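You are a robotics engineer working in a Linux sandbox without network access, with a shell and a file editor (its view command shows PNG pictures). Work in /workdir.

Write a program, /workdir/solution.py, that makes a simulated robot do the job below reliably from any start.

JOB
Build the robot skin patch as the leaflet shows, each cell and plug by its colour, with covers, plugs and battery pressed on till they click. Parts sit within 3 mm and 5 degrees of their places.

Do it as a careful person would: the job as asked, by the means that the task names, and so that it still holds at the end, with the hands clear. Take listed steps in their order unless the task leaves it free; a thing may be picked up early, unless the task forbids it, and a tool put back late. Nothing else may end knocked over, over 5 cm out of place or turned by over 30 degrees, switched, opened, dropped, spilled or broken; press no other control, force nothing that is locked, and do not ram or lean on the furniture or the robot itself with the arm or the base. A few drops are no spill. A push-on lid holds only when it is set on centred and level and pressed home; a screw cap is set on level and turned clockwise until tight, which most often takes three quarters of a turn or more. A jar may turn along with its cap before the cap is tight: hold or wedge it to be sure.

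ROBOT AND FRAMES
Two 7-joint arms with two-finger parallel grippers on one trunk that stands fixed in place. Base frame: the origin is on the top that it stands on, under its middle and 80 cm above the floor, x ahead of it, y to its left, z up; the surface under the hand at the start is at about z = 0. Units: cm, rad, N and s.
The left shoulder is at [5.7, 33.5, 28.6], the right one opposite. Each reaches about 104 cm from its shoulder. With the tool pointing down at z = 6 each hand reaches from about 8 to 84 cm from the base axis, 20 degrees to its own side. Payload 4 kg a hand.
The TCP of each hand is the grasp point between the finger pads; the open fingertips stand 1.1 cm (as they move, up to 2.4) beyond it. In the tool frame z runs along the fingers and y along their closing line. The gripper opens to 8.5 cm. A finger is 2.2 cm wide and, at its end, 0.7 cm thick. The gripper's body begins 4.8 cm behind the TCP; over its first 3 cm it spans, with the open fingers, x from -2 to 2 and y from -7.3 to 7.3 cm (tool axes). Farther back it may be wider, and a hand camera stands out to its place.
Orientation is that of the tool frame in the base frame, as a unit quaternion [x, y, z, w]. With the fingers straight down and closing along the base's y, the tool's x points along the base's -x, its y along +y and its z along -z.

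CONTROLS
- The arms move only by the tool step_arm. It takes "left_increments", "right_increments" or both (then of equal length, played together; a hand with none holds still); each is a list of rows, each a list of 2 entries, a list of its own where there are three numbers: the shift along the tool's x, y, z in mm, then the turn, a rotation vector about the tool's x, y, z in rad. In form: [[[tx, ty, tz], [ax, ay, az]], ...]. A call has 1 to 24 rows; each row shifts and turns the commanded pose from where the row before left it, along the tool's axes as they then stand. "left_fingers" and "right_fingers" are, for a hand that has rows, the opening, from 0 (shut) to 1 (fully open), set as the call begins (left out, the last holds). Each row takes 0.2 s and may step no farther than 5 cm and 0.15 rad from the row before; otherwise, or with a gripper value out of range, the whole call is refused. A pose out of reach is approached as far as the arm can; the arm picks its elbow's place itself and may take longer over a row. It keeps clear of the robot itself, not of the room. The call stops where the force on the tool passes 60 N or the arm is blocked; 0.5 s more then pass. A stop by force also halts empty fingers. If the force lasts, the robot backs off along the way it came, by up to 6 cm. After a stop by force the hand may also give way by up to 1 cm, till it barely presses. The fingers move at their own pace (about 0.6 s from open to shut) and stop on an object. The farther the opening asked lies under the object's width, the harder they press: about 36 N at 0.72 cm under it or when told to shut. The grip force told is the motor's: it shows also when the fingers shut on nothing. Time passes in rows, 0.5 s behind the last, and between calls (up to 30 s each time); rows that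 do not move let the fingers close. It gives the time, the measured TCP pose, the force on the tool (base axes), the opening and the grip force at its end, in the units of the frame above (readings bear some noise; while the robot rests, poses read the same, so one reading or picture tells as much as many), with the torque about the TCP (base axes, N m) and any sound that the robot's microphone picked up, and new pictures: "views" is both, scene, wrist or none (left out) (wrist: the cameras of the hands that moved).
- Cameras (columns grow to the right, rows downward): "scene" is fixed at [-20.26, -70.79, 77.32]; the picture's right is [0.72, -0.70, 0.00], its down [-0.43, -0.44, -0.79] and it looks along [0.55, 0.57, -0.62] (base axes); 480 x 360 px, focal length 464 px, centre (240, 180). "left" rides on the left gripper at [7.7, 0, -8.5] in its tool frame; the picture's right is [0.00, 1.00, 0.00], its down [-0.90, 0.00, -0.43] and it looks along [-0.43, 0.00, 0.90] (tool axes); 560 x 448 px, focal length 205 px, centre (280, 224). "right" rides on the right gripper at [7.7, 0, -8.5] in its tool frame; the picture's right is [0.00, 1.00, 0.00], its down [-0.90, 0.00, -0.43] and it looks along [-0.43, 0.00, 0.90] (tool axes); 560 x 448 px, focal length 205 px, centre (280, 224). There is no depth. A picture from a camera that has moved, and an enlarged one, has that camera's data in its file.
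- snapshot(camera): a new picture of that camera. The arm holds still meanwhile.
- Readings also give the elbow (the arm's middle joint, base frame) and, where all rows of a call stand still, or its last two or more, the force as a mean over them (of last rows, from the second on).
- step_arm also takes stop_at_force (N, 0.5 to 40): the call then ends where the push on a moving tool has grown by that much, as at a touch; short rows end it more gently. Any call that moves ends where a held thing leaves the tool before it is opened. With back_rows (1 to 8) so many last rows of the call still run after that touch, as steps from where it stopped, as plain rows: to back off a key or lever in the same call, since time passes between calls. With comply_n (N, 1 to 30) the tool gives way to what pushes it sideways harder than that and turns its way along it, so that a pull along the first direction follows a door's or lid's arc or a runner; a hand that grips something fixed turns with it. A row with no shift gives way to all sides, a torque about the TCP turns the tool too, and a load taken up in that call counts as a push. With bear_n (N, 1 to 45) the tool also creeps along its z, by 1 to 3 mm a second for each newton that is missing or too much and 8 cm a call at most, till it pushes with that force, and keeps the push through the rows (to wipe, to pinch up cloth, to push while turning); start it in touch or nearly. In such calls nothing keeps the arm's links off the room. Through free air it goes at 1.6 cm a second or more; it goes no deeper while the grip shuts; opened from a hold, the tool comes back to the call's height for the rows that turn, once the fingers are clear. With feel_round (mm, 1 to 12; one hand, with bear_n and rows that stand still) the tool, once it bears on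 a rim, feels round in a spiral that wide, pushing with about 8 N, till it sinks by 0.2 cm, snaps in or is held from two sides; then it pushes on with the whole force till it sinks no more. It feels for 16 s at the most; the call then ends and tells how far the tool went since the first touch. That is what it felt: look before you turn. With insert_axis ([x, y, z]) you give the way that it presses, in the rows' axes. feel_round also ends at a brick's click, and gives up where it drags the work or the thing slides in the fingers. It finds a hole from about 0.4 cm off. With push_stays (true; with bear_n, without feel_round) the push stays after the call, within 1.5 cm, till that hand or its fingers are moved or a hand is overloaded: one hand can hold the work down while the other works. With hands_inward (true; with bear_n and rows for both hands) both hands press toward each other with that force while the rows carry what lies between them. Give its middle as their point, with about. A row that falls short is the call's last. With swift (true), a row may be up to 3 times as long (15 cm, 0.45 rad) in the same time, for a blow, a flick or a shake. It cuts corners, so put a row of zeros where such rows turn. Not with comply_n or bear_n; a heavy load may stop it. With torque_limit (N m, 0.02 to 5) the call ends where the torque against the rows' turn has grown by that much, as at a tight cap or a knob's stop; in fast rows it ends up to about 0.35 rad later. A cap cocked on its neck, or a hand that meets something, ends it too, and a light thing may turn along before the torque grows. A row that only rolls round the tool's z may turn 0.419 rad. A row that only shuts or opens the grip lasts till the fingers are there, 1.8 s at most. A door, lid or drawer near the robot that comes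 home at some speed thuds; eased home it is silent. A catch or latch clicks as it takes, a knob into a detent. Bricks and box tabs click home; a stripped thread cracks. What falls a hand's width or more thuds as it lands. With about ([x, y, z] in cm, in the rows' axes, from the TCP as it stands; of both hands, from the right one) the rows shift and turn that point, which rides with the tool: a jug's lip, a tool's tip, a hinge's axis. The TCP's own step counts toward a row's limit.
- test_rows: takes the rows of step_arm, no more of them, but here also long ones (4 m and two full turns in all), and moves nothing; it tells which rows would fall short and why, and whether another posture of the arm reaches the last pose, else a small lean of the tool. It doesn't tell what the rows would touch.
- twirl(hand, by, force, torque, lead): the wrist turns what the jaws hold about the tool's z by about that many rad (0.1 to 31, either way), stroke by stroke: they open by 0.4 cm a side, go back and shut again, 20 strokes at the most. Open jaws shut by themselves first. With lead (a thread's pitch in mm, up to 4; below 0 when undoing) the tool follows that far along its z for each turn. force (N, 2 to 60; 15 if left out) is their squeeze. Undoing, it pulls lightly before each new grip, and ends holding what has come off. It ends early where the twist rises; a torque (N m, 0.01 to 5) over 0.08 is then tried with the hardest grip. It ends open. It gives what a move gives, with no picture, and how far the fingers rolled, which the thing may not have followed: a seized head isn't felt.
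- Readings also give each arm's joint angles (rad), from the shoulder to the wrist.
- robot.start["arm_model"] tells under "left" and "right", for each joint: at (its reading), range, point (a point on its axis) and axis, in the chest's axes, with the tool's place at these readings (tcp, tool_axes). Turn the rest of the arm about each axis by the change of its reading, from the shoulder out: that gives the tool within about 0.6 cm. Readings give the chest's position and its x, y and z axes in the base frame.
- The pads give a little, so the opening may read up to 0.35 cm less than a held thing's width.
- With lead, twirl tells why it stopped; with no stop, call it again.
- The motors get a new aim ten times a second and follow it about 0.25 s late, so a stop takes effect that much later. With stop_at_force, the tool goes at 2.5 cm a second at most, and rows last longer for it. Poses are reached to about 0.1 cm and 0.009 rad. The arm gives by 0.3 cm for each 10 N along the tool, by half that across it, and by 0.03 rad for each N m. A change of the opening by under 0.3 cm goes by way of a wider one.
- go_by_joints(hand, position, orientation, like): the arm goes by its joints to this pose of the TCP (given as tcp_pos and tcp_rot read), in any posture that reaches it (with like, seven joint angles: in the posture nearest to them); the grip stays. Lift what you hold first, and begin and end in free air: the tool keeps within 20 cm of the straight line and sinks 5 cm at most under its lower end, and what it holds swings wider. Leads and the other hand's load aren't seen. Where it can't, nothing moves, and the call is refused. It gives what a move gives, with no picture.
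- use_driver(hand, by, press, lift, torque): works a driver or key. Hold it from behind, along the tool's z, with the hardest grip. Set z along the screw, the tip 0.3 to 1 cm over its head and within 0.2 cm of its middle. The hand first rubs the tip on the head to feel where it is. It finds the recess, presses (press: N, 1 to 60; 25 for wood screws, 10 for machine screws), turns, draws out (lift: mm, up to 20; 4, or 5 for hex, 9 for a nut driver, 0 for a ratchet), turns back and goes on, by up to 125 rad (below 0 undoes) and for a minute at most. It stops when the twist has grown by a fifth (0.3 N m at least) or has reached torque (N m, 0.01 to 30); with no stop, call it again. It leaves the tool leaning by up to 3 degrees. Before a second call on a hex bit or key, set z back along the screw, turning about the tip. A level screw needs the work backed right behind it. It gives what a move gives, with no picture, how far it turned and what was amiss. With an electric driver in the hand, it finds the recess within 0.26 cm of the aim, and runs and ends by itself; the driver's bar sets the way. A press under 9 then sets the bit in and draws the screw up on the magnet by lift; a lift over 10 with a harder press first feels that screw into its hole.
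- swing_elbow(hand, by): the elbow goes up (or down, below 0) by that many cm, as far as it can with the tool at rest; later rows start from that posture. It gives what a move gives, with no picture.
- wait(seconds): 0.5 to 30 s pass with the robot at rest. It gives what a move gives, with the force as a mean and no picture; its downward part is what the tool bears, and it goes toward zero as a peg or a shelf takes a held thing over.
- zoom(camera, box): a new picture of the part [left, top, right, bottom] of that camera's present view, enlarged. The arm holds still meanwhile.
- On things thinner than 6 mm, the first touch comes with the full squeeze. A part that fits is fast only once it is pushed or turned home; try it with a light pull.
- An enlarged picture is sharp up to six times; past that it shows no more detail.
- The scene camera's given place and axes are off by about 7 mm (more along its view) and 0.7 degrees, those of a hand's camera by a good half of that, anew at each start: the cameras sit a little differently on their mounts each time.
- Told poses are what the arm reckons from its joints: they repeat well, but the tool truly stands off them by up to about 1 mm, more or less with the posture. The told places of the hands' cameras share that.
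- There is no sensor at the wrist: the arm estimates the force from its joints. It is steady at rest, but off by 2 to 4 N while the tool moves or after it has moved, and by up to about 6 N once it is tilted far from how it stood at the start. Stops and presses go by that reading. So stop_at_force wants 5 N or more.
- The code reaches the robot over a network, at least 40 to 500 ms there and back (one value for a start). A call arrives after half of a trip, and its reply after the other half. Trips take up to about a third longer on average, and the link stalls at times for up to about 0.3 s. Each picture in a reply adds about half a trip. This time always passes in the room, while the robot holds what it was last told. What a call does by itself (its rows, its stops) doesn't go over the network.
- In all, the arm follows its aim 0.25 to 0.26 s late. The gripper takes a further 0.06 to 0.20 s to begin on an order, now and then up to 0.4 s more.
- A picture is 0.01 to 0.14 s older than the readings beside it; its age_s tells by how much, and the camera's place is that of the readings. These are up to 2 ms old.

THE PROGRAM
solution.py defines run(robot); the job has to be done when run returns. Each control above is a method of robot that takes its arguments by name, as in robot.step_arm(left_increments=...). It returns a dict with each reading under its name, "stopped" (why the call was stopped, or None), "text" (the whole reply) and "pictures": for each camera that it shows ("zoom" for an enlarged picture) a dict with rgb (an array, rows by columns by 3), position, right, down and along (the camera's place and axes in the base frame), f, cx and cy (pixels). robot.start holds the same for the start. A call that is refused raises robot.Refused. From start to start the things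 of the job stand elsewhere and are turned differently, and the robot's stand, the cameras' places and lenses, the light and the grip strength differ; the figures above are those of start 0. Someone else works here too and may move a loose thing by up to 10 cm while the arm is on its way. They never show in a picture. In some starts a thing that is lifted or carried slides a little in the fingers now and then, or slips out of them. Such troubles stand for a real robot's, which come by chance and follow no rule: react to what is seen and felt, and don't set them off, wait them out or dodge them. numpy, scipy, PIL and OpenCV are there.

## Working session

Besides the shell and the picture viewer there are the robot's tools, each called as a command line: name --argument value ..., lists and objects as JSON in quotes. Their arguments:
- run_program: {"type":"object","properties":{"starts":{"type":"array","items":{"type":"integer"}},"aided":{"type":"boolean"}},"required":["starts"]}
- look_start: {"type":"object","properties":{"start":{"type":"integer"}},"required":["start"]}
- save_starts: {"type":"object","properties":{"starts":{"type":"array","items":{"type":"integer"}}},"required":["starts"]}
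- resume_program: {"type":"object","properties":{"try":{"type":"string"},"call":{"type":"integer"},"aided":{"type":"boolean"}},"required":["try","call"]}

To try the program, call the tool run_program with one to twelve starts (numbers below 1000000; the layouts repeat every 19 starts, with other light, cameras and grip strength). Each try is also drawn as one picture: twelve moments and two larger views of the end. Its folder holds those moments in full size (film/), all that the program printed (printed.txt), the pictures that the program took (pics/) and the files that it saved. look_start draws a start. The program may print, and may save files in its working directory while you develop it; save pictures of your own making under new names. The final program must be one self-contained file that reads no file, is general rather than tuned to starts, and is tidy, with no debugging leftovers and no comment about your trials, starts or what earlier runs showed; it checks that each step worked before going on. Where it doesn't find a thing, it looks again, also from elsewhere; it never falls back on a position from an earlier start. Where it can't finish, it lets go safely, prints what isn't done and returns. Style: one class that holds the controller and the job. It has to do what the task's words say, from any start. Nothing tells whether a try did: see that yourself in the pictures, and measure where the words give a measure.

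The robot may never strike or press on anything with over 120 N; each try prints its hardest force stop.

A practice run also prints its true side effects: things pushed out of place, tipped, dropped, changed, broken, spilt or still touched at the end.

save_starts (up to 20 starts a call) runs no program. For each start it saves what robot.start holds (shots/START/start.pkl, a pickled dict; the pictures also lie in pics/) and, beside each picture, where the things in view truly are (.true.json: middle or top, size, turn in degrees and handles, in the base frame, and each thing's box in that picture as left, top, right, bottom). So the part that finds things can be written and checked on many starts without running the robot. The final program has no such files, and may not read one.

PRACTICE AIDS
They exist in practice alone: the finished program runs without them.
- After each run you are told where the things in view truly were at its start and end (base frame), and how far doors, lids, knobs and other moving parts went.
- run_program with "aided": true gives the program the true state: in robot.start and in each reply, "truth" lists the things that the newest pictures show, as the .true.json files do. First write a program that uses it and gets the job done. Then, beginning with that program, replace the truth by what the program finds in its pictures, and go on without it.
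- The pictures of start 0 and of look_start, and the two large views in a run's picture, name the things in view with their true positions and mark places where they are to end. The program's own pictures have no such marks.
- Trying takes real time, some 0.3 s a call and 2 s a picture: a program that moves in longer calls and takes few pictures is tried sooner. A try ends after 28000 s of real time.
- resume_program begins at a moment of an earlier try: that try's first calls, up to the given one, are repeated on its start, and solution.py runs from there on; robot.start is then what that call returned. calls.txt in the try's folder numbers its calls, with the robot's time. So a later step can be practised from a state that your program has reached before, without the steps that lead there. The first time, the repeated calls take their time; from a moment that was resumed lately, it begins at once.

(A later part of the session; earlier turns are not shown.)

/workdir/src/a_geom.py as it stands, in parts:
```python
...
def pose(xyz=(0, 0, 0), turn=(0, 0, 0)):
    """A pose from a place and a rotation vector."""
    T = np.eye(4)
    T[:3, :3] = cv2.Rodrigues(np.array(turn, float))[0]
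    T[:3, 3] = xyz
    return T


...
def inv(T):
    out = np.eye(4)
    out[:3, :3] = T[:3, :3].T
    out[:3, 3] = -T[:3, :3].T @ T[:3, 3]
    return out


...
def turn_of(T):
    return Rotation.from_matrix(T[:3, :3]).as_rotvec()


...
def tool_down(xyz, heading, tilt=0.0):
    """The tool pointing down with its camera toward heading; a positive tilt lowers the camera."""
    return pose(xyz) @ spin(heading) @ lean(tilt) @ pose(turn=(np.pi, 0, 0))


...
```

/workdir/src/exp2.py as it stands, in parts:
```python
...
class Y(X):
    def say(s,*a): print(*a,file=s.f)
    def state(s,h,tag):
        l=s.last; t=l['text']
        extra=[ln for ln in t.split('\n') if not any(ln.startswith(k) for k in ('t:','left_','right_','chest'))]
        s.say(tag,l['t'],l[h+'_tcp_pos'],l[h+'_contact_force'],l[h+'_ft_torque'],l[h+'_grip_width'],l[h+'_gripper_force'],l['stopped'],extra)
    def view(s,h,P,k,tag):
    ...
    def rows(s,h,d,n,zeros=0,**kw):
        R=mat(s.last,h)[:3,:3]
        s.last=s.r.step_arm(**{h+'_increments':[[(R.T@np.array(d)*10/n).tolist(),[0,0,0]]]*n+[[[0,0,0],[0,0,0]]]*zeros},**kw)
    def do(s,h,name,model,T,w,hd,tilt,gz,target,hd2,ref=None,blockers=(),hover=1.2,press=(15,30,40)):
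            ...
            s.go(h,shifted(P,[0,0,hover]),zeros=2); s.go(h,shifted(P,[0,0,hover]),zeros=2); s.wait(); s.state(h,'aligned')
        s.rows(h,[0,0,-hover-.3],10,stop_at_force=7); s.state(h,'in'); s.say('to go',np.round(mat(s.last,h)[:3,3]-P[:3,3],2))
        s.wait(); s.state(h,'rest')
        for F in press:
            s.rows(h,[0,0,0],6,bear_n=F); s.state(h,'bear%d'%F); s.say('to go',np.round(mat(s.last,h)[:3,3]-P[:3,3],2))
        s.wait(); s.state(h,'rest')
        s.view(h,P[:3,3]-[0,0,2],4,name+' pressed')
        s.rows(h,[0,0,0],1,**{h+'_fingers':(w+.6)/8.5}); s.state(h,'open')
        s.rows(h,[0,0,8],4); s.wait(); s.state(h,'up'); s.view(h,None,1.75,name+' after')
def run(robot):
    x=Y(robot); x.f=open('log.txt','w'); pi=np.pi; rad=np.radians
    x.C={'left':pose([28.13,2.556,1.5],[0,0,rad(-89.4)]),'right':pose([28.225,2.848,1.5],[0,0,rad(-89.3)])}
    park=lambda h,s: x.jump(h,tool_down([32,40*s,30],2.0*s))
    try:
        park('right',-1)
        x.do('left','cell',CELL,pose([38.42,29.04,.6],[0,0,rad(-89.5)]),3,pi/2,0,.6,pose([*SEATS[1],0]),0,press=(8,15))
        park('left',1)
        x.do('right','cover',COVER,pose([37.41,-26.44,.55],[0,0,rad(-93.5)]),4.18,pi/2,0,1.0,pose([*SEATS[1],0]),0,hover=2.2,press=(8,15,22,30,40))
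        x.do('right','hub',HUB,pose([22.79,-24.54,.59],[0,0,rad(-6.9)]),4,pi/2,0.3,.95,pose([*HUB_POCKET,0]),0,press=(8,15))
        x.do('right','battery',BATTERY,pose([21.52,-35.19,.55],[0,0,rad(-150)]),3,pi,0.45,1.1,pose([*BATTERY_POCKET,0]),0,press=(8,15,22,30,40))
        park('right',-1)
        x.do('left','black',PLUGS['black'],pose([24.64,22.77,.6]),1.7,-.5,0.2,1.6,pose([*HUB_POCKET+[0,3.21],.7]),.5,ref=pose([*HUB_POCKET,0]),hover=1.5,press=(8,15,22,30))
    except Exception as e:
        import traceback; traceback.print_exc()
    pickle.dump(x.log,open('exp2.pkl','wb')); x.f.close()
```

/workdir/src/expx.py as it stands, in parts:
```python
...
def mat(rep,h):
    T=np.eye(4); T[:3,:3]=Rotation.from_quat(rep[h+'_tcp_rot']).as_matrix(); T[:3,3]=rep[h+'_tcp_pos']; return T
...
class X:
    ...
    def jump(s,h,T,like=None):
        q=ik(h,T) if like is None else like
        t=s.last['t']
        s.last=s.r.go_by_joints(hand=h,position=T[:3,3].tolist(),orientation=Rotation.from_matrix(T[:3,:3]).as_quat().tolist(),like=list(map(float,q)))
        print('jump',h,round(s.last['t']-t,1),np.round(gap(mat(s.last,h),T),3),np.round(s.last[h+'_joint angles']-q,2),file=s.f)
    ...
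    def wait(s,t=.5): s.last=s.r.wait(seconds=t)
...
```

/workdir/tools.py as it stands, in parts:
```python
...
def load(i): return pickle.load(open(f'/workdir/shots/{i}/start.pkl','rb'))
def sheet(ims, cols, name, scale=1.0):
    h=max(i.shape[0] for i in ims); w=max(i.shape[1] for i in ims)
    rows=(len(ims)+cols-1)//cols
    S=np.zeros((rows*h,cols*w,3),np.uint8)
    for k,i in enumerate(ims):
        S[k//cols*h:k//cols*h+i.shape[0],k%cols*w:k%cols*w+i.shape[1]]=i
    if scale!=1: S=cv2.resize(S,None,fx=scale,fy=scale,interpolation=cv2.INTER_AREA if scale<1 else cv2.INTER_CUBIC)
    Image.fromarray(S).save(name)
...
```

```bash
cd /workdir && cut -c1-230 runs/008_start0/log.txt | grep -v '^go\|^jump'
```

```text
===== cell
above 23.7 [38.41, 29.05, 8.54] [-1.9, -1.6, -0.5] [0.12, -0.33, -0.05] 3.97 0.0 None []
fit [-0.01  0.01  0.1 ] [0.002 0.007 0.001] 0.605421609467529
down 26.5 [38.41, 29.09, 3.71] [-2.0, -1.2, -0.8] [0.16, -0.33, -0.06] 3.97 0.0 None ["left joints allow a turn about the tool's z of: [4.363, -4.189]"]
down2 27.5 [38.47, 28.99, 3.6] [-1.0, -0.4, -0.4] [0.03, -0.24, -0.03] 3.97 0.1 None ["left joints allow a turn about the tool's z of: [4.363, -4.189]"]
shut 28.4 [38.47, 28.99, 3.61] [-0.8, -0.1, -0.2] [-0.01, -0.22, -0.02] 3.0 35.7 None ["left joints allow a turn about the tool's z of: [4.363, -4.189]"]
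lifted 30.7 [38.41, 29.09, 10.7] [-0.1, -2.5, -2.0] [0.21, 0.0, -0.1] 3.0 35.7 None []
held [ 0.052  0.121 -0.009] [ 0.001  0.006 -0.022] 0.5705167924614658
hover 35.2 [28.13, 1.13, 7.67] [-0.3, -0.1, -0.7] [0.06, -0.08, 0.07] 3.0 36.0 None []
j [0.911, 0.536, -0.058, 2.019, 0.04, 0.586, -0.997]
held [0.01  0.012 0.009] [0.004 0.    0.003] 0.6015899729585354
carrier [28.188  2.501  1.608] [  0.     0.13 -89.42] 0.815349606384881
aligned 38.8 [28.22, 0.98, 5.76] [-1.7, -1.9, -0.6] [0.19, -0.26, -0.07] 3.0 36.2 None []
held [ 0.019 -0.006 -0.038] [ 0.    -0.004 -0.001] 0.6101274121756051
carrier [28.243  2.496  1.599] [ 1.000e-02  1.100e-01 -8.939e+01] 0.8114739072381019
aligned 42.5 [28.28, 1.04, 5.64] [-0.1, -0.1, 1.2] [-0.01, 0.0, -0.1] 3.0 35.9 None []
in 45.0 [28.22, 0.97, 4.7] [-1.3, 0.2, -1.0] [0.0, -0.07, -0.02] 3.0 36.0 stopped in row 10 (left hand): the force on the tool changed by as much as was asked; the commanded pose now lies on the row's line, as far along as the too
to go [-0.01 -0.02  0.24]
rest 46.1 [28.22, 0.97, 4.7] [-1.3, 0.4, -1.4] [-0.02, -0.08, -0.01] 3.0 35.7 None []
bear8 47.8 [28.21, 0.97, 4.39] [-1.5, 0.7, 6.9] [0.19, 0.09, 0.07] 3.0 35.7 None ["left joints allow a turn about the tool's z of: [5.236, -3.142]"]
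to go [-0.02 -0.02 -0.07]
bear15 49.6 [28.2, 0.96, 4.38] [-2.6, 2.4, 15.9] [0.27, 0.18, 0.09] 3.0 35.4 None ["left joints allow a turn about the tool's z of: [5.236, -3.142]"]
to go [-0.03 -0.03 -0.08]
rest 50.7 [28.2, 0.95, 4.38] [-2.6, 2.1, 15.7] [0.28, 0.21, 0.1] 3.0 35.7 None []
open 52.5 [28.19, 0.96, 4.39] [-0.3, -1.4, -1.0] [0.24, 0.02, 0.03] 3.59 0.1 None ["left joints allow a turn about the tool's z of: [5.236, -3.142]"]
up 54.9 [28.25, 1.0, 11.74] [-1.3, -1.6, 0.5] [0.25, -0.31, -0.02] 3.59 0.0 None []
===== cover
above 65.9 [37.46, -26.44, 8.83] [1.5, 0.8, 0.6] [0.02, 0.16, -0.06] 5.21 0.0 None []
fit [-0.01 -0.01  0.06] [ 0.001  0.004 -0.   ] 0.686845196306372
down 68.8 [37.38, -26.45, 3.83] [1.9, 0.7, 0.3] [-0.01, 0.18, 0.07] 5.21 0.1 None ["right joints allow a turn about the tool's z of: [4.014, -4.538]"]
down2 69.8 [37.39, -26.45, 3.85] [2.1, 0.9, 0.2] [-0.06, 0.18, 0.06] 5.21 0.0 None ["right joints allow a turn about the tool's z of: [4.014, -4.538]"]
shut 71.5 [37.46, -26.5, 3.86] [2.0, 1.0, -0.2] [-0.03, 0.25, 0.04] 4.16 36.0 None ["right joints allow a turn about the tool's z of: [4.014, -4.538]"]
lifted 73.7 [37.39, -26.44, 10.88] [-1.0, 0.8, 0.1] [0.01, -0.14, -0.01] 4.16 35.7 None []
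held [ 0.014 -0.128 -0.018] [ 0.007  0.002 -0.012] 0.6092222432630682
hover 78.3 [28.26, 1.01, 9.07] [0.2, 1.3, -1.9] [-0.2, 0.03, 0.08] 4.16 35.9 None []
j [0.946, 0.539, -0.058, 1.937, 0.044, 0.675, -1.025]
held [-0.02  -0.012 -0.009] [ 0.004 -0.004  0.002] 0.6245195603802536
carrier [28.275  2.799  1.614] [ 7.000e-02  1.100e-01 -8.925e+01] 0.790811016404751
aligned 82.0 [28.34, 1.02, 7.1] [1.2, 2.0, 0.7] [-0.26, 0.13, 0.14] 4.16 35.8 None []
held [-0.007 -0.019 -0.013] [-0.     0.001 -0.   ] 0.6267287116536954
carrier [28.284  2.822  1.613] [ 6.000e-02  1.300e-01 -8.926e+01] 0.8170908556391284
aligned 85.6 [28.33, 1.02, 7.03] [2.1, 1.7, -0.3] [-0.08, 0.23, 0.04] 4.16 35.3 None []
in 88.3 [28.27, 1.05, 4.96] [1.7, 2.9, -0.5] [-0.47, 0.39, 0.07] 4.16 35.6 stopped in row 10 (right hand): the force on the tool changed by as much as was asked; the commanded pose now lies on the row's line, as far along as the t
to go [-0.1  -0.    0.14]
rest 89.4 [28.27, 1.06, 4.98] [0.8, 2.7, -0.5] [-0.49, 0.4, 0.08] 4.16 35.7 None []
bear8 91.1 [28.26, 1.06, 4.67] [-2.0, 1.0, 7.5] [-0.35, 0.51, -0.05] 4.16 35.4 None ["right joints allow a turn about the tool's z of: [3.142, -5.236]", 'heard: snap']
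to go [-0.11  0.01 -0.15]
bear15 92.9 [28.26, 1.06, 4.67] [-3.1, -0.5, 14.8] [-0.4, 0.53, -0.04] 4.16 36.2 None ["right joints allow a turn about the tool's z of: [3.142, -5.236]"]
to go [-0.11  0.01 -0.15]
bear22 94.7 [28.27, 1.06, 4.66] [-4.0, -2.0, 21.5] [-0.42, 0.53, -0.03] 4.16 35.9 None ["right joints allow a turn about the tool's z of: [3.142, -5.236]"]
to go [-0.1   0.01 -0.16]
bear30 96.5 [28.26, 1.05, 4.58] [-5.5, -3.6, 30.0] [-0.59, 0.4, 0.03] 4.16 35.9 None ["right joints allow a turn about the tool's z of: [3.142, -5.236]"]
to go [-0.11 -0.   -0.24]
bear40 98.2 [28.3, 1.02, 3.62] [-8.1, -7.3, 36.3] [-0.1, 0.23, 0.21] 4.16 36.0 None ["right joints allow a turn about the tool's z of: [3.142, -5.236]"]
to go [-0.07 -0.03 -1.2 ]
rest 99.3 [28.3, 1.02, 3.62] [-8.2, -7.3, 36.3] [-0.1, 0.25, 0.17] 4.16 35.9 None []
open 100.9 [28.3, 1.01, 3.62] [-0.4, 1.5, 2.2] [-0.11, -0.02, 0.05] 4.75 0.1 None ["right joints allow a turn about the tool's z of: [3.142, -5.236]", 'heard: pop']
up 103.3 [28.39, 1.07, 10.12] [0.8, 0.1, 1.6] [-0.07, 0.06, 0.12] 4.75 0.0 None []
===== hub
above 111.2 [22.87, -23.91, 8.71] [0.3, -0.6, 0.7] [0.11, -0.02, 0.02] 4.97 0.1 None []
fit [0.02 0.08 0.13] [ 0.003 -0.001  0.002] 0.8059173213484946
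down 114.0 [22.82, -23.81, 3.83] [0.3, 1.4, -0.7] [-0.28, -0.05, 0.18] 4.97 0.0 None ["right joints allow a turn about the tool's z of: [5.585, -4.189]"]
down2 115.0 [22.97, -23.84, 3.84] [0.5, 1.7, -1.6] [-0.45, -0.01, 0.17] 4.97 0.1 None ["right joints allow a turn about the tool's z of: [5.585, -4.189]"]
shut 116.5 [22.98, -23.85, 3.84] [0.9, 1.4, -1.6] [-0.39, 0.02, 0.11] 4.0 36.1 None ["right joints allow a turn about the tool's z of: [5.585, -4.189]"]
lifted 118.7 [22.82, -23.78, 10.84] [-0.3, 0.4, 0.3] [-0.01, -0.16, 0.19] 4.0 36.2 None []
held [-0.05   0.115  0.024] [0.003 0.001 0.002] 0.6845420138019235
hover 124.0 [31.82, -6.27, 7.76] [-1.0, 0.3, -0.1] [0.08, -0.27, 0.16] 4.0 35.7 None []
j [0.749, 0.637, 0.138, 1.859, -0.316, 0.923, -0.386]
held [-0.138 -0.165 -0.006] [-0.    -0.005 -0.002] 0.642584141852757
carrier [28.368  2.694  1.6  ] [ 1.000e-02  1.400e-01 -8.924e+01] 0.5707234186649977
aligned 127.6 [32.04, -6.52, 5.87] [-0.2, -0.9, -0.7] [0.22, -0.07, 0.11] 4.0 35.6 None []
held [ 0.051 -0.013 -0.019] [0.003 0.002 0.001] 0.7386772826335718
carrier [28.308  2.778  1.465] [ 2.000e-02 -0.000e+00 -8.922e+01] 0.5999119305543356
aligned 131.3 [31.99, -6.52, 5.71] [-0.5, -1.4, -0.5] [0.19, -0.09, 0.09] 4.0 36.0 None []
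in 134.1 [32.01, -6.53, 4.65] [-1.1, -0.3, 0.9] [0.05, -0.23, 0.16] 4.0 35.7 stopped in row 10 (right hand): the force on the tool changed by as much as was asked; the commanded pose now lies on the row's line, as far along as the
to go [ 0.04 -0.08  0.11]
rest 135.1 [32.0, -6.52, 4.68] [-1.2, 0.8, 1.3] [0.02, -0.1, 0.15] 4.0 35.2 None []
bear8 136.9 [32.0, -6.52, 4.65] [-0.2, -1.1, 7.3] [0.14, -0.04, 0.12] 4.0 35.4 None ["right joints allow a turn about the tool's z of: [3.491, -4.887]"]
to go [ 0.03 -0.07  0.11]
bear15 138.7 [31.99, -6.52, 4.64] [0.5, -3.6, 14.4] [0.16, 0.05, 0.14] 4.0 36.3 None ["right joints allow a turn about the tool's z of: [3.491, -4.887]"]
to go [ 0.02 -0.07  0.1 ]
rest 139.8 [31.99, -6.52, 4.64] [0.4, -3.5, 14.4] [0.14, 0.07, 0.12] 4.0 36.0 None []
open 141.9 [31.99, -6.53, 4.64] [-0.4, 0.3, 0.5] [0.05, -0.16, 0.07] 4.64 0.0 None ["right joints allow a turn about the tool's z of: [3.491, -4.887]"]
up 144.3 [31.76, -6.51, 11.97] [0.2, -0.8, -0.2] [0.31, 0.03, 0.07] 4.64 0.0 None []
===== battery
above 149.3 [22.45, -34.64, 8.78] [-0.5, -0.6, -0.1] [0.04, -0.16, 0.03] 4.05 0.0 None []
fit [0.06 0.12 0.18] [-0.     0.003  0.002] 0.7129541087851876
down 152.1 [22.42, -34.59, 3.97] [-2.6, 0.0, 1.8] [0.11, -0.51, 0.25] 4.05 0.1 None ["right joints allow a turn about the tool's z of: [5.236, -4.363]"]
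down2 153.1 [22.48, -34.5, 3.94] [-2.5, -0.3, 1.3] [0.07, -0.52, 0.26] 4.05 0.1 None ["right joints allow a turn about the tool's z of: [5.236, -4.363]"]
shut 154.1 [22.52, -34.53, 3.96] [-1.3, -0.5, 2.1] [0.03, -0.36, 0.29] 3.0 35.7 None ["right joints allow a turn about the tool's z of: [5.236, -4.363]"]
lifted 156.3 [22.46, -34.6, 10.97] [-1.4, -0.3, 0.2] [0.09, -0.31, 0.18] 3.0 35.6 None []
held [ 0.051 -0.103 -0.056] [ 0.004  0.001 -0.001] 0.6716559886655354
hover 161.2 [21.68, -5.37, 7.93] [-0.4, -0.5, 0.0] [0.09, -0.05, 0.15] 3.0 35.8 None []
j [0.974, 0.71, -0.354, 1.852, 0.403, 1.107, 0.01]
held [0.042 0.169 0.008] [-0.005  0.016 -0.002] 0.546061804364306
carrier [28.087  2.948  1.502] [ -0.    -0.1  -89.51] 0.4466614974176983
aligned 164.8 [21.39, -5.24, 5.86] [1.3, -0.7, 0.3] [0.07, 0.09, -0.03] 3.0 35.5 None []
held [-0.053 -0.008  0.018] [-0.002 -0.013 -0.   ] 0.618525733828092
carrier [28.064  2.911  1.549] [ -0.27  -0.23 -89.96] 0.4004322167478099
aligned 168.4 [21.27, -5.13, 6.0] [0.8, -0.8, -0.2] [0.12, 0.06, 0.11] 3.0 36.4 None []
in 170.8 [21.37, -5.23, 5.07] [2.1, 0.2, 0.8] [0.0, 0.1, 0.16] 3.0 35.7 stopped in row 9 (right hand): the force on the tool changed by as much as was asked; the commanded pose now lies on the row's line, as far along as the tool 
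to go [ 0.1  -0.06  0.26]
rest 171.9 [21.36, -5.22, 5.08] [3.1, -0.9, 1.8] [0.02, 0.09, 0.2] 3.0 35.6 None []
bear8 173.7 [21.41, -5.32, 4.78] [4.8, 1.0, 4.0] [-0.11, 0.1, 0.19] 3.0 35.5 None ["right joints allow a turn about the tool's z of: [4.014, -3.84]", 'heard: snap']
to go [ 0.14 -0.15 -0.03]
bear15 175.4 [21.42, -5.32, 4.78] [2.9, 3.5, 13.8] [-0.21, 0.12, 0.2] 3.0 35.5 None ["right joints allow a turn about the tool's z of: [4.014, -3.84]"]
to go [ 0.15 -0.15 -0.03]
bear22 177.2 [21.42, -5.32, 4.78] [1.9, 4.7, 21.4] [-0.32, 0.13, 0.25] 3.0 35.8 None ["right joints allow a turn about the tool's z of: [4.014, -3.84]"]
to go [ 0.15 -0.15 -0.03]
bear30 178.9 [21.41, -5.32, 4.77] [1.5, 5.9, 30.4] [-0.41, 0.13, 0.18] 3.0 35.6 None ["right joints allow a turn about the tool's z of: [4.014, -3.84]"]
to go [ 0.14 -0.15 -0.04]
bear40 180.7 [21.4, -5.39, 4.46] [1.5, 9.5, 39.3] [-0.39, 0.33, 0.21] 3.0 36.1 None ["right joints allow a turn about the tool's z of: [4.014, -3.84]"]
to go [ 0.13 -0.22 -0.35]
rest 181.8 [21.4, -5.39, 4.46] [1.4, 9.5, 39.3] [-0.41, 0.32, 0.21] 3.0 35.8 None []
open 184.2 [21.38, -5.38, 4.57] [0.2, 1.3, -0.6] [-0.33, 0.05, 0.2] 3.59 0.2 None ["right joints allow a turn about the tool's z of: [4.014, -3.84]", 'heard: pop']
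up 186.6 [21.25, -6.25, 10.82] [1.7, 0.9, 0.1] [-0.15, 0.04, 0.02] 3.59 0.0 None []
===== black
above 200.6 [25.05, 22.57, 9.6] [-0.2, -1.4, -0.7] [0.22, 0.02, -0.05] 2.67 0.0 None []
fit [ 0.02 -0.02  0.04] [-0.001 -0.005  0.013] 0.632557887942813
down 203.5 [25.05, 22.61, 4.62] [-0.8, -1.5, -0.3] [0.22, -0.16, -0.03] 2.67 0.0 None ["left joints allow a turn about the tool's z of: [4.712, -4.712]"]
down2 204.4 [25.02, 22.46, 4.64] [-0.3, -1.7, -0.1] [0.25, -0.04, -0.12] 2.67 0.1 None ["left joints allow a turn about the tool's z of: [4.712, -4.712]"]
shut 205.6 [25.03, 22.47, 4.65] [0.2, -1.6, -0.4] [0.23, 0.02, -0.08] 1.67 35.9 None ["left joints allow a turn about the tool's z of: [4.712, -4.712]"]
lifted 207.9 [25.12, 22.5, 11.66] [-0.2, -2.0, -0.4] [0.31, -0.15, -0.19] 1.67 35.7 None []
held [ 0.075  0.131 -0.176] [ 0.    -0.016 -0.005] 0.6529583319472412
hover 212.6 [34.38, -6.75, 9.53] [-0.5, -1.0, -0.9] [0.13, -0.09, 0.04] 1.67 36.4 None []
j [0.853, 0.771, -0.265, 1.478, 0.302, 1.089, 0.339]
held [-0.006 -0.1    0.002] [-0.001 -0.004 -0.004] 0.6858094873858773
hub [28.214  2.482  1.57 ] [ 1.400e-01 -8.000e-02 -8.966e+01] 0.7087276759491209
aligned 216.2 [34.28, -6.93, 7.65] [-1.0, -0.7, -0.9] [0.12, -0.13, 0.01] 1.67 36.0 None []
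held [ 0.003  0.004 -0.013] [-0.     0.001 -0.003] 0.6325842011176498
hub [28.177  2.477  1.59 ] [  0.19   0.14 -89.52] 0.6486248461707904
aligned 219.8 [34.27, -6.94, 7.65] [-0.7, 0.1, 0.8] [0.01, -0.2, 0.02] 1.67 35.5 None []
in 222.0 [34.23, -6.97, 6.78] [-0.7, -1.5, 0.2] [0.01, -0.17, 0.03] 1.67 35.4 stopped in row 8 (left hand): the force on the tool changed by as much as was asked; the commanded pose now lies on the row's line, as far along as the 
to go [ 0.03 -0.05  0.68]
rest 223.1 [34.23, -6.97, 6.78] [-1.0, -1.0, -0.5] [0.04, -0.17, 0.03] 1.67 35.7 None []
bear8 224.8 [34.23, -6.99, 6.75] [-0.8, -0.6, 8.3] [-0.07, 0.11, 0.11] 1.67 35.9 None ["left joints allow a turn about the tool's z of: [3.316, -4.363]"]
to go [ 0.03 -0.07  0.65]
bear15 226.6 [34.21, -6.99, 6.37] [-2.4, -2.1, 16.0] [0.11, 0.24, 0.21] 1.67 36.0 None ["left joints allow a turn about the tool's z of: [3.316, -4.363]", 'heard: snap']
to go [ 0.01 -0.07  0.27]
bear22 228.4 [34.22, -7.03, 6.27] [-2.4, -1.8, 22.0] [0.12, 0.29, 0.17] 1.67 35.3 None ["left joints allow a turn about the tool's z of: [3.316, -4.363]"]
to go [ 0.02 -0.11  0.17]
bear30 230.2 [34.23, -7.0, 5.77] [-5.0, -0.4, 30.9] [0.11, 0.16, 0.19] 1.67 35.9 None ["left joints allow a turn about the tool's z of: [3.316, -4.363]"]
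to go [ 0.03 -0.08 -0.33]
rest 231.2 [34.23, -7.0, 5.77] [-5.0, -0.5, 30.9] [0.11, 0.15, 0.18] 1.67 36.1 None []
open 232.9 [34.23, -7.0, 5.78] [-0.3, -0.8, 0.1] [0.19, -0.17, 0.1] 2.35 0.0 None ["left joints allow a turn about the tool's z of: [3.316, -4.363]"]
up 235.3 [34.26, -6.46, 12.06] [-1.6, 0.3, -0.9] [0.04, -0.29, -0.25] 2.35 0.1 None []
```

```bash
cd /workdir && grep '^go' runs/008_start0/log.txt | head -24; python -c "
from tools import *
L=pickle.load(open('runs/008_start0/exp2.pkl','rb'))
sheet([l['pic']['rgb'] for i,l in enumerate(L) if i%8 in (1,3,6,7)],4,'tmp/a.png',0.8)"
```

```text
go left 5.04 [-0.01  0.01 -0.06] [ 0.     0.    -0.001] None
go left 4.86 [-0.02  0.05  0.03] [ 0.006  0.001 -0.002] None
go left 0.06 [ 0.04 -0.05 -0.08] [-0.008 -0.001  0.008] None
go left 7.07 [-0.01  0.05  0.03] [ 0.002  0.001 -0.004] None
go left 29.88 [-0.01 -0.1  -0.02] [-0.009  0.001 -0.004] None
go left 3.78 [-0.04  0.1   0.05] [0.005 0.001 0.004] None
go left 1.96 [ 0.01  0.04 -0.08] [ 0.006 -0.001  0.003] None
go left 0.09 [ 0.02 -0.    0.04] [-0.002  0.001 -0.003] None
go left 0.1 [-0.04 -0.01  0.02] [-0.002 -0.006 -0.004] None
go left 0.04 [ 0.05  0.05 -0.02] [ 0.004 -0.    -0.004] None
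go right 4.98 [0.05 0.   0.05] [ 0.006 -0.004 -0.003] None
go right 4.98 [-0.03  0.   -0.02] [-0.003 -0.002 -0.001] None
go right 0.04 [-0.02  0.   -0.  ] [-0.003 -0.002 -0.001] None
go right 6.99 [-0.01  0.03  0.03] [-0.001 -0.    -0.001] None
go right 29.02 [-0.01  0.13 -0.18] [-0.     0.     0.002] None
go right 2.62 [-0.04 -0.11  0.11] [-0.     0.     0.002] None
go right 2.04 [ 0.06  0.04 -0.06] [-0.     0.002 -0.001] None
go right 0.09 [-0.01 -0.02  0.06] [-0.     0.002 -0.001] None
go right 0.09 [ 0.    0.01 -0.05] [-0.001  0.005 -0.   ] None
go right 0.05 [-0.04 -0.03  0.01] [ 0.001 -0.009 -0.002] None
go right 5.0 [-0.   -0.04  0.  ] [-0.003 -0.002 -0.001] None
go right 4.87 [-0.07 -0.   -0.01] [-0.003  0.005  0.003] None
go right 0.07 [ 0.08 -0.03 -0.  ] [ 0.005 -0.001  0.003] None
go right 7.0 [-0.07  0.03  0.02] [-0.002  0.002 -0.005] None
```

View /workdir/tmp/a.png

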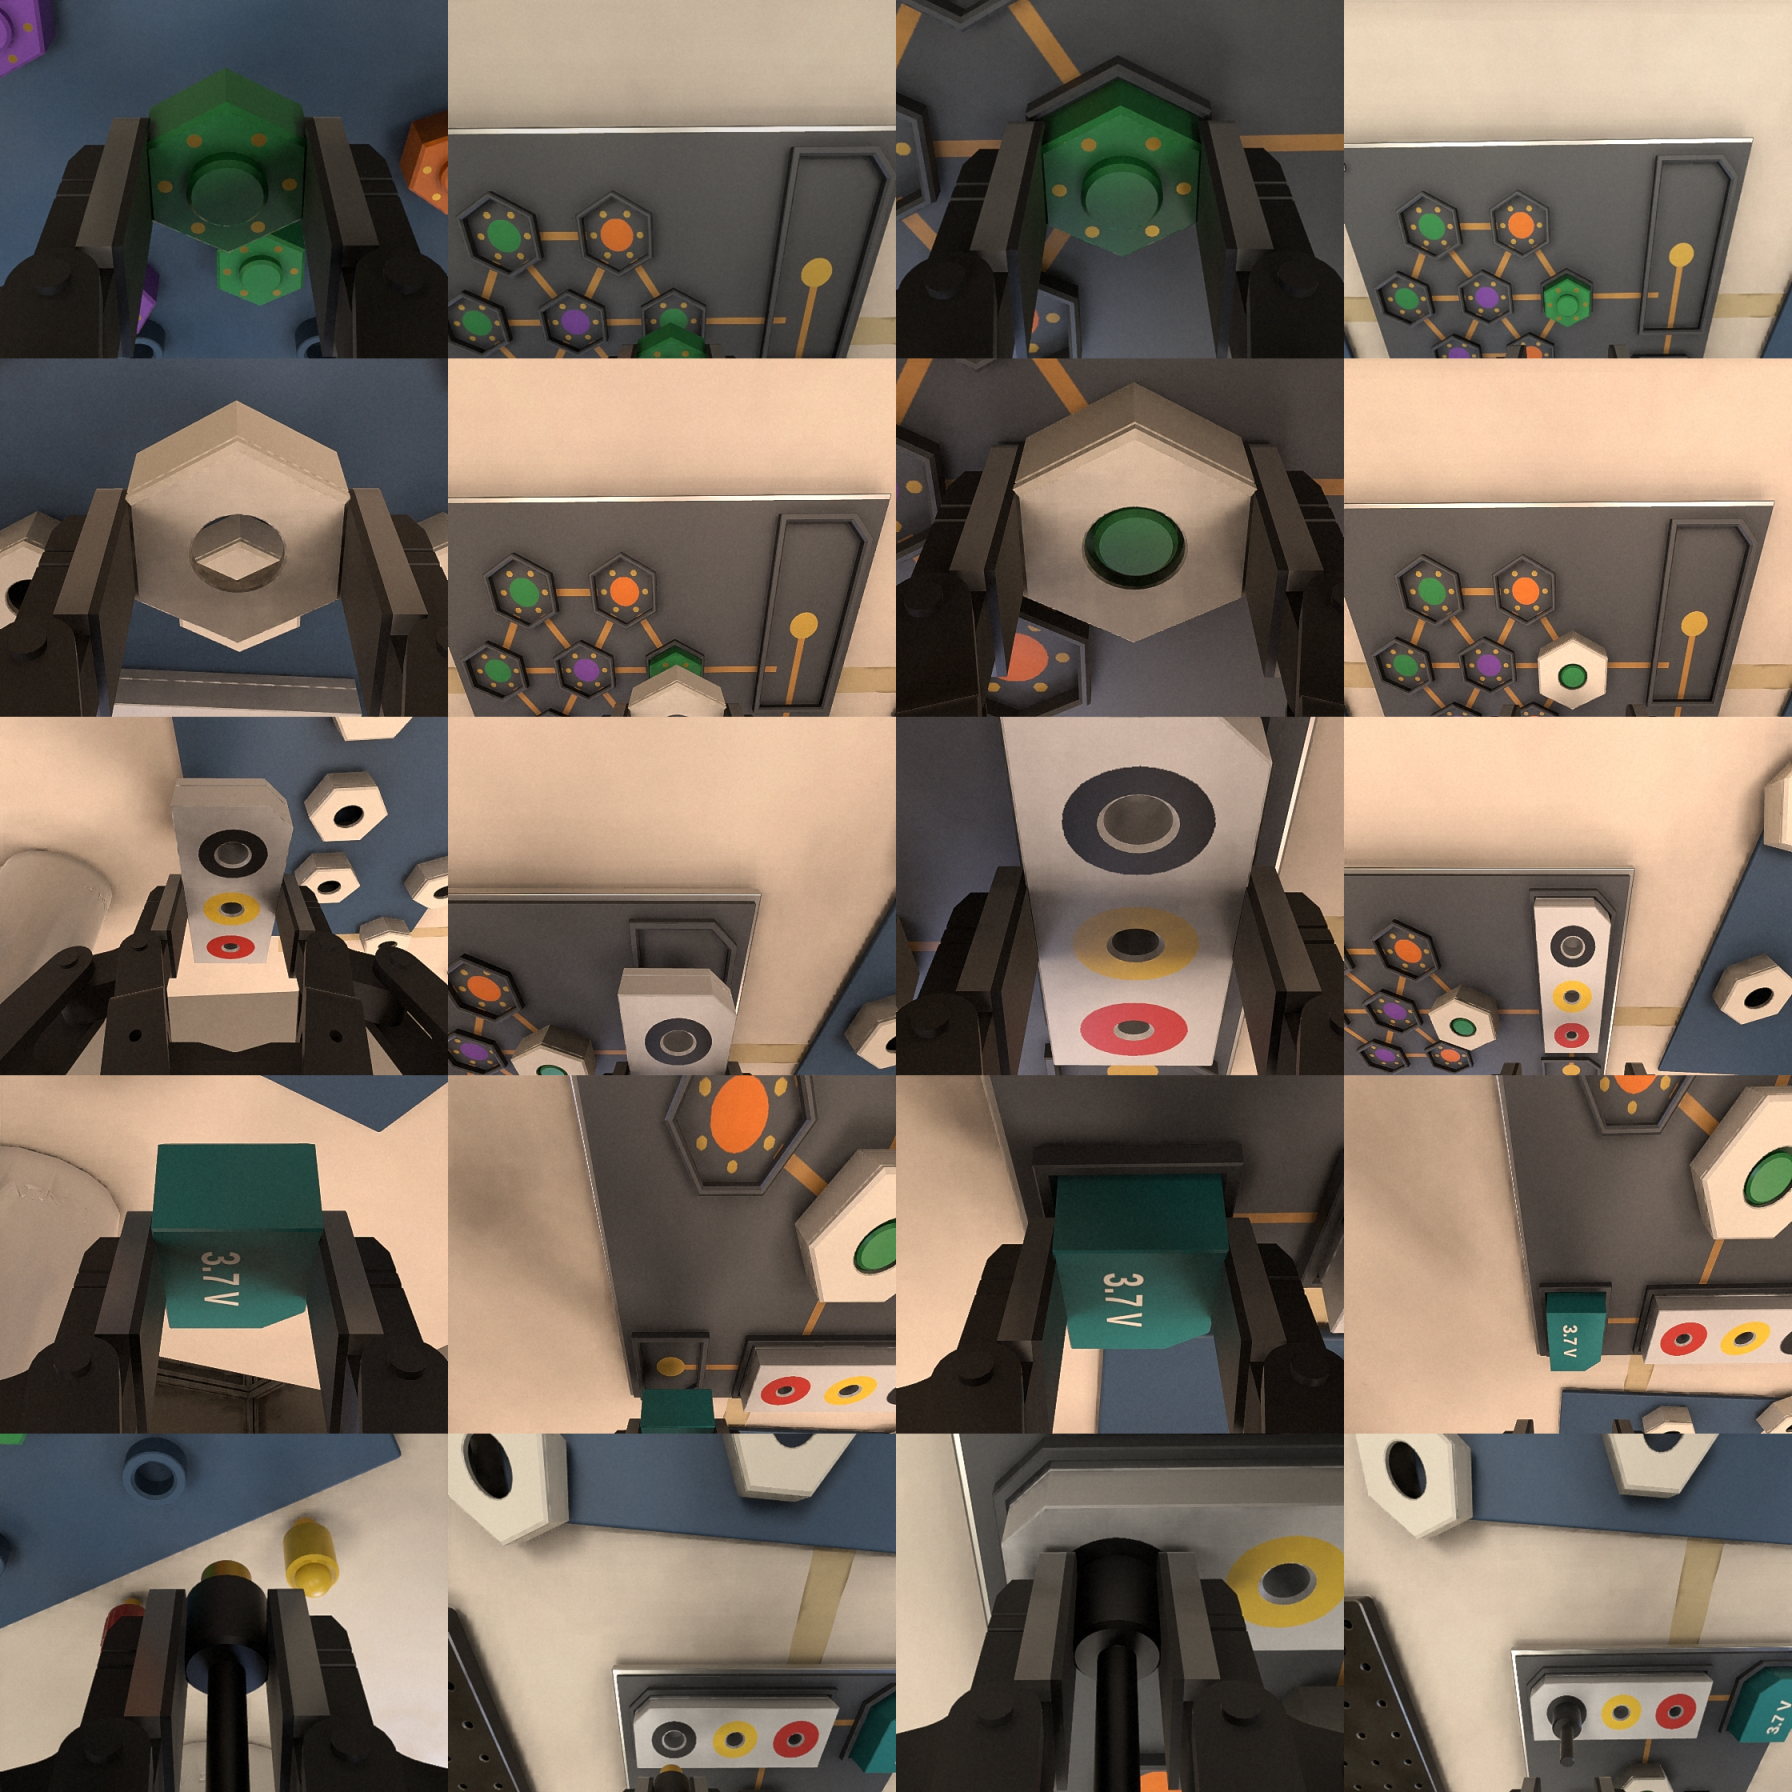

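```bash
cd /workdir && grep -o "stopped in row 10 (left.*" runs/008_start0/log.txt | head -1; python - <<'EOF'
s=open('src/exp2.py').read()
s=s.replace("""        s.rows(h,[0,0,8],4); s.wait()""","""        if name in ('cover','battery','black'):
            for rep in range(2):
                s.rows(h,[0,0,0],1,**{h+'_fingers':0}); s.state(h,'reshut')
                if rep==0:
                    for k in range(5): s.rows(h,[0,0,.12],1); s.state(h,'pull')
                    s.rows(h,[0,0,0],6,bear_n=15); s.state(h,'bear15')
                else:
                    s.rows(h,[0,0,0],6,bear_n=22); s.state(h,'bear22')
                s.rows(h,[0,0,0],1,**{h+'_fingers':(w+.6)/8.5}); s.state(h,'open')
        s.rows(h,[0,0,8],4); s.wait()""")
s=s.replace("press=(8,15,22,30,40)","press=(12,)").replace("press=(8,15,22,30)","press=(10,12,15)").replace("press=(8,15))","press=(4,6,10))")
s=s.replace("""        park('right',-1)
        x.do('left','cell'""","""        park('right',-1)
        h='left'; c=tool_down([35,20,15],0); x.jump(h,c); x.wait(); rng=np.random.default_rng(0)
        for k in range(24):
            d=rng.normal(size=3)*(2 if k<8 or k>17 else .06); d=np.clip(d,-2.5,2.5); c=c@pose(d)
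            x.last=robot.step_arm(left_increments=[[(d*10).tolist(),[0,0,0]]]+[[[0,0,0],[0,0,0]]]*(k%3)); e0=mat(x.last,h)[:3,3]-c[:3,3]; x.wait()
            x.say('track',k%3,np.round(c[:3,:3]@d,2),np.round(e0,2),np.round(mat(x.last,h)[:3,3]-c[:3,3],2),np.round(turn_of(mat(x.last,h)@inv(c)),3))
        x.do('left','cell'""")
s=s.replace("not any(ln.startswith(k) for k in ('t:','left_','right_','chest'))","ln.startswith('heard')").replace("l['stopped'],extra","(l['stopped'] or '')[:20],extra")
open('src/exp3.py','w').write(s)
EOF
cat src/a_geom.py src/b_view.py src/c_parts.py src/expx.py src/exp3.py > solution.py
```

```text
stopped in row 10 (left hand): the force on the tool changed by as much as was asked; the commanded pose now lies on the row's line, as far along as the tool got ["left joints allow a turn about the tool's z of: [5.236, -3.142]", "stopped in row 10 (left hand): the force on the tool changed by as much as was asked; the commanded pose now lies on the row's line, as far along as the tool got"]
```

run_program --starts '[0]'

```text
start 0: the program ran to its end; ended at 314 s after 252 calls; force stops 0; side effects: none; picture: runs/009_start0/film.png
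truly, at the start (base frame, cm): skin carrier middle [28.1, 2.6, 1.0], turned -90.0 degrees; range cell middle [27.5, 33.3, 1.5], turned 5.0 degrees; force cell middle [38.4, 29.1, 1.5], turned -90.0 degrees; heat cell middle [33.7, 46.0, 1.5], turned -104.0 degrees; force cell middle [27.7, 41.9, 1.5], turned -175.0 degrees; force cell middle [29.2, 27.9, 1.5], turned -89.0 degrees; range cell middle [38.3, 35.9, 1.5], turned -90.0 degrees; heat cell middle [33.3, 21.7, 1.5], turned -97.0 degrees; skin hub middle [22.7, -24.7, 1.5], turned -7.0 degrees; cell cover middle [40.8, -17.8, 1.4], turned -12.0 degrees; cell cover middle [37.3, -26.6, 1.5], turned -94.0 degrees; cell cover middle [38.6, -34.8, 1.5], turned -70.0 degrees; cell cover middle [36.0, -43.1, 1.5], turned 67.0 degrees; cell cover middle [30.3, -19.1, 1.5], turned -94.0 degrees; cell cover middle [29.8, -26.1, 1.5], turned -94.0 degrees; cell cover middle [29.3, -33.1, 1.5], turned -94.0 degrees
truly, at the end (base frame, cm): skin carrier middle [28.1, 2.6, 1.0], turned -90.0 degrees; range cell middle [27.5, 33.3, 1.5], turned 5.0 degrees; force cell middle [28.1, 1.0, 2.3], turned -90.0 degrees; heat cell middle [33.7, 46.0, 1.5], turned -104.0 degrees; force cell middle [27.7, 41.9, 1.5], turned -175.0 degrees; force cell middle [29.2, 27.9, 1.5], turned -89.0 degrees; range cell middle [38.3, 35.9, 1.5], turned -90.0 degrees; heat cell middle [33.3, 21.7, 1.5], turned -97.0 degrees; skin hub middle [31.0, -6.6, 2.3], turned -90.0 degrees; cell cover middle [40.8, -17.8, 1.4], turned -12.0 degrees; cell cover middle [28.1, 1.0, 2.4], turned -90.0 degrees; cell cover middle [38.6, -34.8, 1.5], turned -70.0 degrees; cell cover middle [36.0, -43.1, 1.5], turned 67.0 degrees; cell cover middle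 [30.3, -19.1, 1.5], turned -94.0 degrees; cell cover middle [29.8, -26.1, 1.5], turned -94.0 degrees; cell cover middle [29.3, -33.1, 1.5], turned -94.0 degrees
```

```bash
cd /workdir && cut -c1-200 runs/009_start0/log.txt | grep -v '^go\|^jump\|^above\|^down\|^fit\|^lifted\|^held\|^hover\|^j \|^aligned\|^carrier\|^hub\|^to go\|^rest' | sed 's/\] \[[^]]*\] \([0-9.]* [0-9.]*\)/] \1/'
```

```text
track 0 [ 0.25  0.26 -1.28] [-0.06 -0.   -0.04] [-0.06 -0.    0.  ] [ 0.004 -0.002 -0.002]
track 1 [ 0.21  1.07 -0.72] [ 0.04 -0.03  0.03] [ 0.04 -0.04  0.04] [ 0.004 -0.002 -0.002]
track 2 [ 2.5  -1.89  1.41] [-0.06 -0.02  0.04] [-0.06 -0.01  0.05] [ 0.004 -0.002 -0.002]
track 0 [-2.5   1.25 -0.08] [-0.04  0.04  0.03] [-0.    0.02  0.01] [ 0.004 -0.002 -0.002]
track 1 [-2.5   0.44  2.49] [0.05 0.   0.02] [ 0.05  0.01 -0.01] [ 0.004 -0.002 -0.002]
track 2 [-1.46  1.09  0.63] [-0.02 -0.04 -0.06] [-0.01 -0.04 -0.07] [ 0.004 -0.002 -0.002]
track 0 [ 0.82 -2.09  0.26] [-0.02 -0.01 -0.03] [-0.01 -0.01 -0.03] [ 0.004 -0.002 -0.002]
track 1 [ 2.5   1.33 -0.7 ] [0.05 0.02 0.  ] [0.03 0.   0.02] [ 0.004 -0.002 -0.002]
track 2 [ 0.05 -0.01  0.04] [-0.02  0.01 -0.03] [-0.02  0.01 -0.03] [ 0.004 -0.002 -0.002]
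track 0 [-0.06  0.03 -0.01] [ 0.03 -0.02 -0.02] [ 0.03 -0.02 -0.02] [ 0.004 -0.002 -0.002]
track 1 [-0.06  0.01  0.01] [ 0.02  0.05 -0.04] [ 0.02  0.05 -0.04] [ 0.004 -0.002 -0.002]
track 2 [ 0.03 -0.01 -0.02] [-0.01  0.06 -0.02] [-0.01  0.06 -0.02] [ 0.004 -0.002 -0.002]
track 0 [-0.04  0.01 -0.05] [-0.05 -0.02  0.02] [-0.04 -0.02  0.03] [ 0.004 -0.002 -0.002]
track 1 [ 0.09  0.08 -0.09] [-0.    0.01 -0.02] [-0.   -0.   -0.01] [ 0.004 -0.002 -0.002]
track 2 [ 0.08 -0.05 -0.02] [-0.01 -0.05  0.  ] [-0.01 -0.05  0.01] [ 0.004 -0.002 -0.002]
track 0 [-0.02 -0.09 -0.12] [-0.    0.04  0.  ] [-0.    0.04  0.01] [ 0.004 -0.002 -0.002]
track 1 [ 0.11 -0.08 -0.02] [-0.02  0.04  0.03] [-0.02  0.04  0.04] [ 0.004 -0.002 -0.002]
track 2 [-0.07  0.   -0.04] [-0.02 -0.01 -0.03] [-0.02 -0.01 -0.03] [ 0.004 -0.002 -0.002]
track 0 [-2.5  -0.79 -0.86] [-0.08 -0.    0.01] [-0.05  0.01  0.01] [ 0.004 -0.002 -0.002]
track 1 [1.39 2.37 1.32] [-0.02  0.03  0.06] [-0.04  0.01  0.04] [ 0.004 -0.002 -0.002]
track 2 [-0.87  2.34 -2.5 ] [-0.05 -0.02 -0.01] [-0.05 -0.02 -0.  ] [ 0.004 -0.002 -0.002]
track 0 [-0.99 -0.66  0.52] [-0.05  0.01  0.  ] [-0.03  0.01 -0.01] [ 0.004 -0.002 -0.002]
track 1 [ 2.5  -2.5  -1.27] [-0.06 -0.03 -0.08] [-0.06 -0.   -0.06] [ 0.004 -0.002 -0.002]
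track 2 [-2.5  -0.1  -1.37] [-0.06  0.02 -0.04] [-0.04  0.02 -0.04] [ 0.004 -0.002 -0.002]
===== cell
shut 80.8 [38.45, 29.0, 3.72] [-0.9, -1.4, -0.3] 3.0 35.9  []
in 97.6 [28.18, 0.97, 4.52] [-1.6, 0.5, 4.2] 3.0 35.5  []
bear4 100.4 [28.19, 0.94, 4.52] [-1.4, 0.7, 3.8] 3.0 36.2  []
bear6 102.2 [28.19, 0.93, 4.52] [-1.1, 0.4, 6.5] 3.0 35.7  []
bear10 104.0 [28.19, 0.92, 4.51] [-1.4, 0.8, 11.3] 3.0 35.8  []
open 106.5 [28.16, 0.92, 4.53] [-1.6, -0.6, -0.4] 3.59 0.1  []
up 109.0 [28.16, 0.97, 12.02] [-0.6, 0.3, -0.9] 3.59 0.2  []
===== cover
shut 125.8 [37.44, -26.45, 3.84] [0.2, 0.4, 1.2] 4.16 35.4  []
in 142.6 [28.27, 1.01, 4.67] [0.1, 2.1, 4.4] 4.16 36.0 stopped in row 10 (r ['heard: snap']
bear12 145.4 [28.27, 1.02, 4.66] [0.4, 0.3, 11.4] 4.16 35.6  []
open 148.1 [28.27, 1.01, 4.65] [1.3, 0.8, 0.9] 4.75 0.1  []
reshut 149.6 [28.27, 1.02, 4.66] [0.9, 0.6, 1.3] 4.16 34.7  []
pull 150.4 [28.27, 1.02, 4.66] [0.0, -0.9, 8.0] 4.16 35.4  []
pull 151.2 [28.27, 1.02, 4.66] [0.4, -0.3, 5.7] 4.16 35.6  []
pull 151.9 [28.27, 1.02, 4.66] [0.5, 0.2, 3.8] 4.16 35.4  []
pull 152.7 [28.27, 1.02, 4.66] [0.9, 0.6, 1.3] 4.16 36.0  []
pull 153.5 [28.27, 1.02, 4.67] [1.4, 1.7, -3.9] 4.16 34.6  []
bear15 155.2 [28.27, 1.02, 4.66] [-1.2, -2.3, 14.1] 4.16 35.5  []
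open 156.8 [28.27, 1.02, 4.66] [0.7, 1.2, 1.2] 4.75 0.1  []
reshut 158.5 [28.27, 1.02, 4.67] [0.4, 0.7, 1.6] 4.16 36.0  []
bear22 160.3 [28.27, 1.02, 4.66] [-2.4, -3.9, 22.1] 4.16 35.4  []
open 161.7 [28.27, 1.01, 4.65] [0.4, 0.5, 1.4] 4.75 0.1  []
up 164.1 [28.23, 0.99, 11.72] [1.4, 1.9, 0.9] 4.75 0.0  []
===== hub
shut 176.8 [22.93, -23.75, 3.84] [-0.5, 1.7, 1.5] 4.0 36.2  []
in 194.4 [32.05, -6.52, 4.65] [-0.1, 1.3, 3.2] 4.0 36.0 stopped in row 10 (r []
bear4 197.2 [32.05, -6.52, 4.65] [0.2, 1.6, 3.0] 4.0 35.7  []
bear6 199.0 [32.05, -6.51, 4.65] [1.1, -0.1, 5.3] 4.0 36.2  []
bear10 200.7 [32.05, -6.51, 4.65] [1.0, -1.3, 9.7] 4.0 36.2  []
open 203.3 [32.04, -6.52, 4.65] [0.5, 0.7, 2.0] 4.64 0.0  []
up 205.7 [31.9, -6.46, 12.32] [-0.1, 1.3, 1.1] 4.64 0.0  []
===== battery
shut 215.4 [22.53, -34.44, 3.97] [-1.5, 0.1, -0.3] 3.0 35.9  []
in 232.1 [21.34, -5.15, 5.11] [1.4, -1.2, -2.2] 3.0 36.0 stopped in row 10 (r []
bear12 234.9 [21.42, -5.23, 4.78] [3.5, 2.8, 12.4] 3.0 35.9  ['heard: snap']
open 237.9 [21.42, -5.23, 4.78] [0.3, 1.2, -0.2] 3.59 0.1  []
reshut 239.1 [21.42, -5.22, 4.79] [0.3, 1.3, -0.1] 3.0 36.0  []
pull 239.9 [21.42, -5.22, 4.79] [2.4, 2.4, 6.7] 3.0 35.6  []
pull 240.7 [21.42, -5.22, 4.79] [1.3, 4.2, 4.0] 3.0 35.8  []
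pull 241.5 [21.42, -5.22, 4.79] [3.1, 3.3, 1.5] 3.0 36.0  []
pull 242.3 [21.42, -5.22, 4.79] [3.2, 3.6, -0.4] 3.0 35.7  []
pull 243.1 [21.39, -5.28, 4.92] [2.4, 3.2, -0.5] 3.0 35.9  ['heard: pop']
bear15 244.8 [21.41, -5.24, 4.79] [1.5, 9.1, 10.6] 3.0 35.7  ['heard: snap']
open 246.2 [21.41, -5.25, 4.78] [-0.6, 1.6, -0.1] 3.59 0.1  []
reshut 247.2 [21.41, -5.24, 4.79] [-0.5, 1.8, 0.7] 3.0 35.8  []
bear22 248.9 [21.42, -5.23, 4.78] [-2.5, 5.4, 22.5] 3.0 35.7  []
open 251.0 [21.42, -5.24, 4.78] [-1.0, 1.9, -0.3] 3.59 0.1  []
up 253.5 [21.39, -5.63, 11.88] [0.9, -0.6, -0.1] 3.59 0.1  []
===== black
shut 272.4 [25.1, 22.47, 4.62] [0.4, -0.7, 0.7] 1.67 35.5  []
in 288.8 [34.17, -7.01, 6.92] [0.0, -1.6, 0.4] 1.67 35.9 stopped in row 8 (le []
bear10 291.6 [34.18, -7.0, 6.85] [-1.5, -1.1, 10.4] 1.67 35.6  []
bear12 293.4 [34.17, -7.02, 6.49] [-1.4, -3.4, 10.4] 1.67 36.2  ['heard: snap']
bear15 295.1 [34.17, -7.03, 6.48] [-2.1, -2.4, 14.2] 1.67 36.0  []
open 298.1 [34.16, -7.01, 6.49] [-0.8, -0.9, 0.2] 2.35 0.1  []
reshut 299.6 [34.16, -7.02, 6.49] [-1.0, -1.0, 0.6] 1.67 36.2  []
pull 300.6 [34.15, -7.0, 6.48] [-2.7, -1.0, 12.6] 1.67 36.0  []
pull 301.3 [34.16, -7.0, 6.48] [-2.3, -1.6, 10.9] 1.67 35.5  []
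pull 302.1 [34.17, -6.99, 6.48] [-2.0, -2.2, 9.0] 1.67 35.6  []
pull 302.9 [34.17, -6.99, 6.48] [-1.5, -2.4, 6.9] 1.67 36.4  []
pull 303.6 [34.17, -6.98, 6.49] [-0.9, -3.6, 3.1] 1.67 35.7  []
bear15 305.4 [34.18, -6.98, 6.48] [-2.1, -2.5, 13.8] 1.67 36.3  []
open 306.8 [34.18, -6.98, 6.48] [-0.3, -0.5, 0.5] 2.35 0.0  []
reshut 308.2 [34.19, -6.99, 6.49] [0.1, -0.8, 0.5] 1.67 35.5  []
bear22 309.9 [34.21, -7.04, 6.44] [-3.5, 0.0, 22.2] 1.67 36.1  []
open 311.3 [34.18, -7.03, 6.44] [-1.4, -0.2, 1.1] 2.35 0.0  []
up 313.9 [34.19, -6.78, 13.18] [0.0, -1.3, -1.1] 2.35 0.1  []
```

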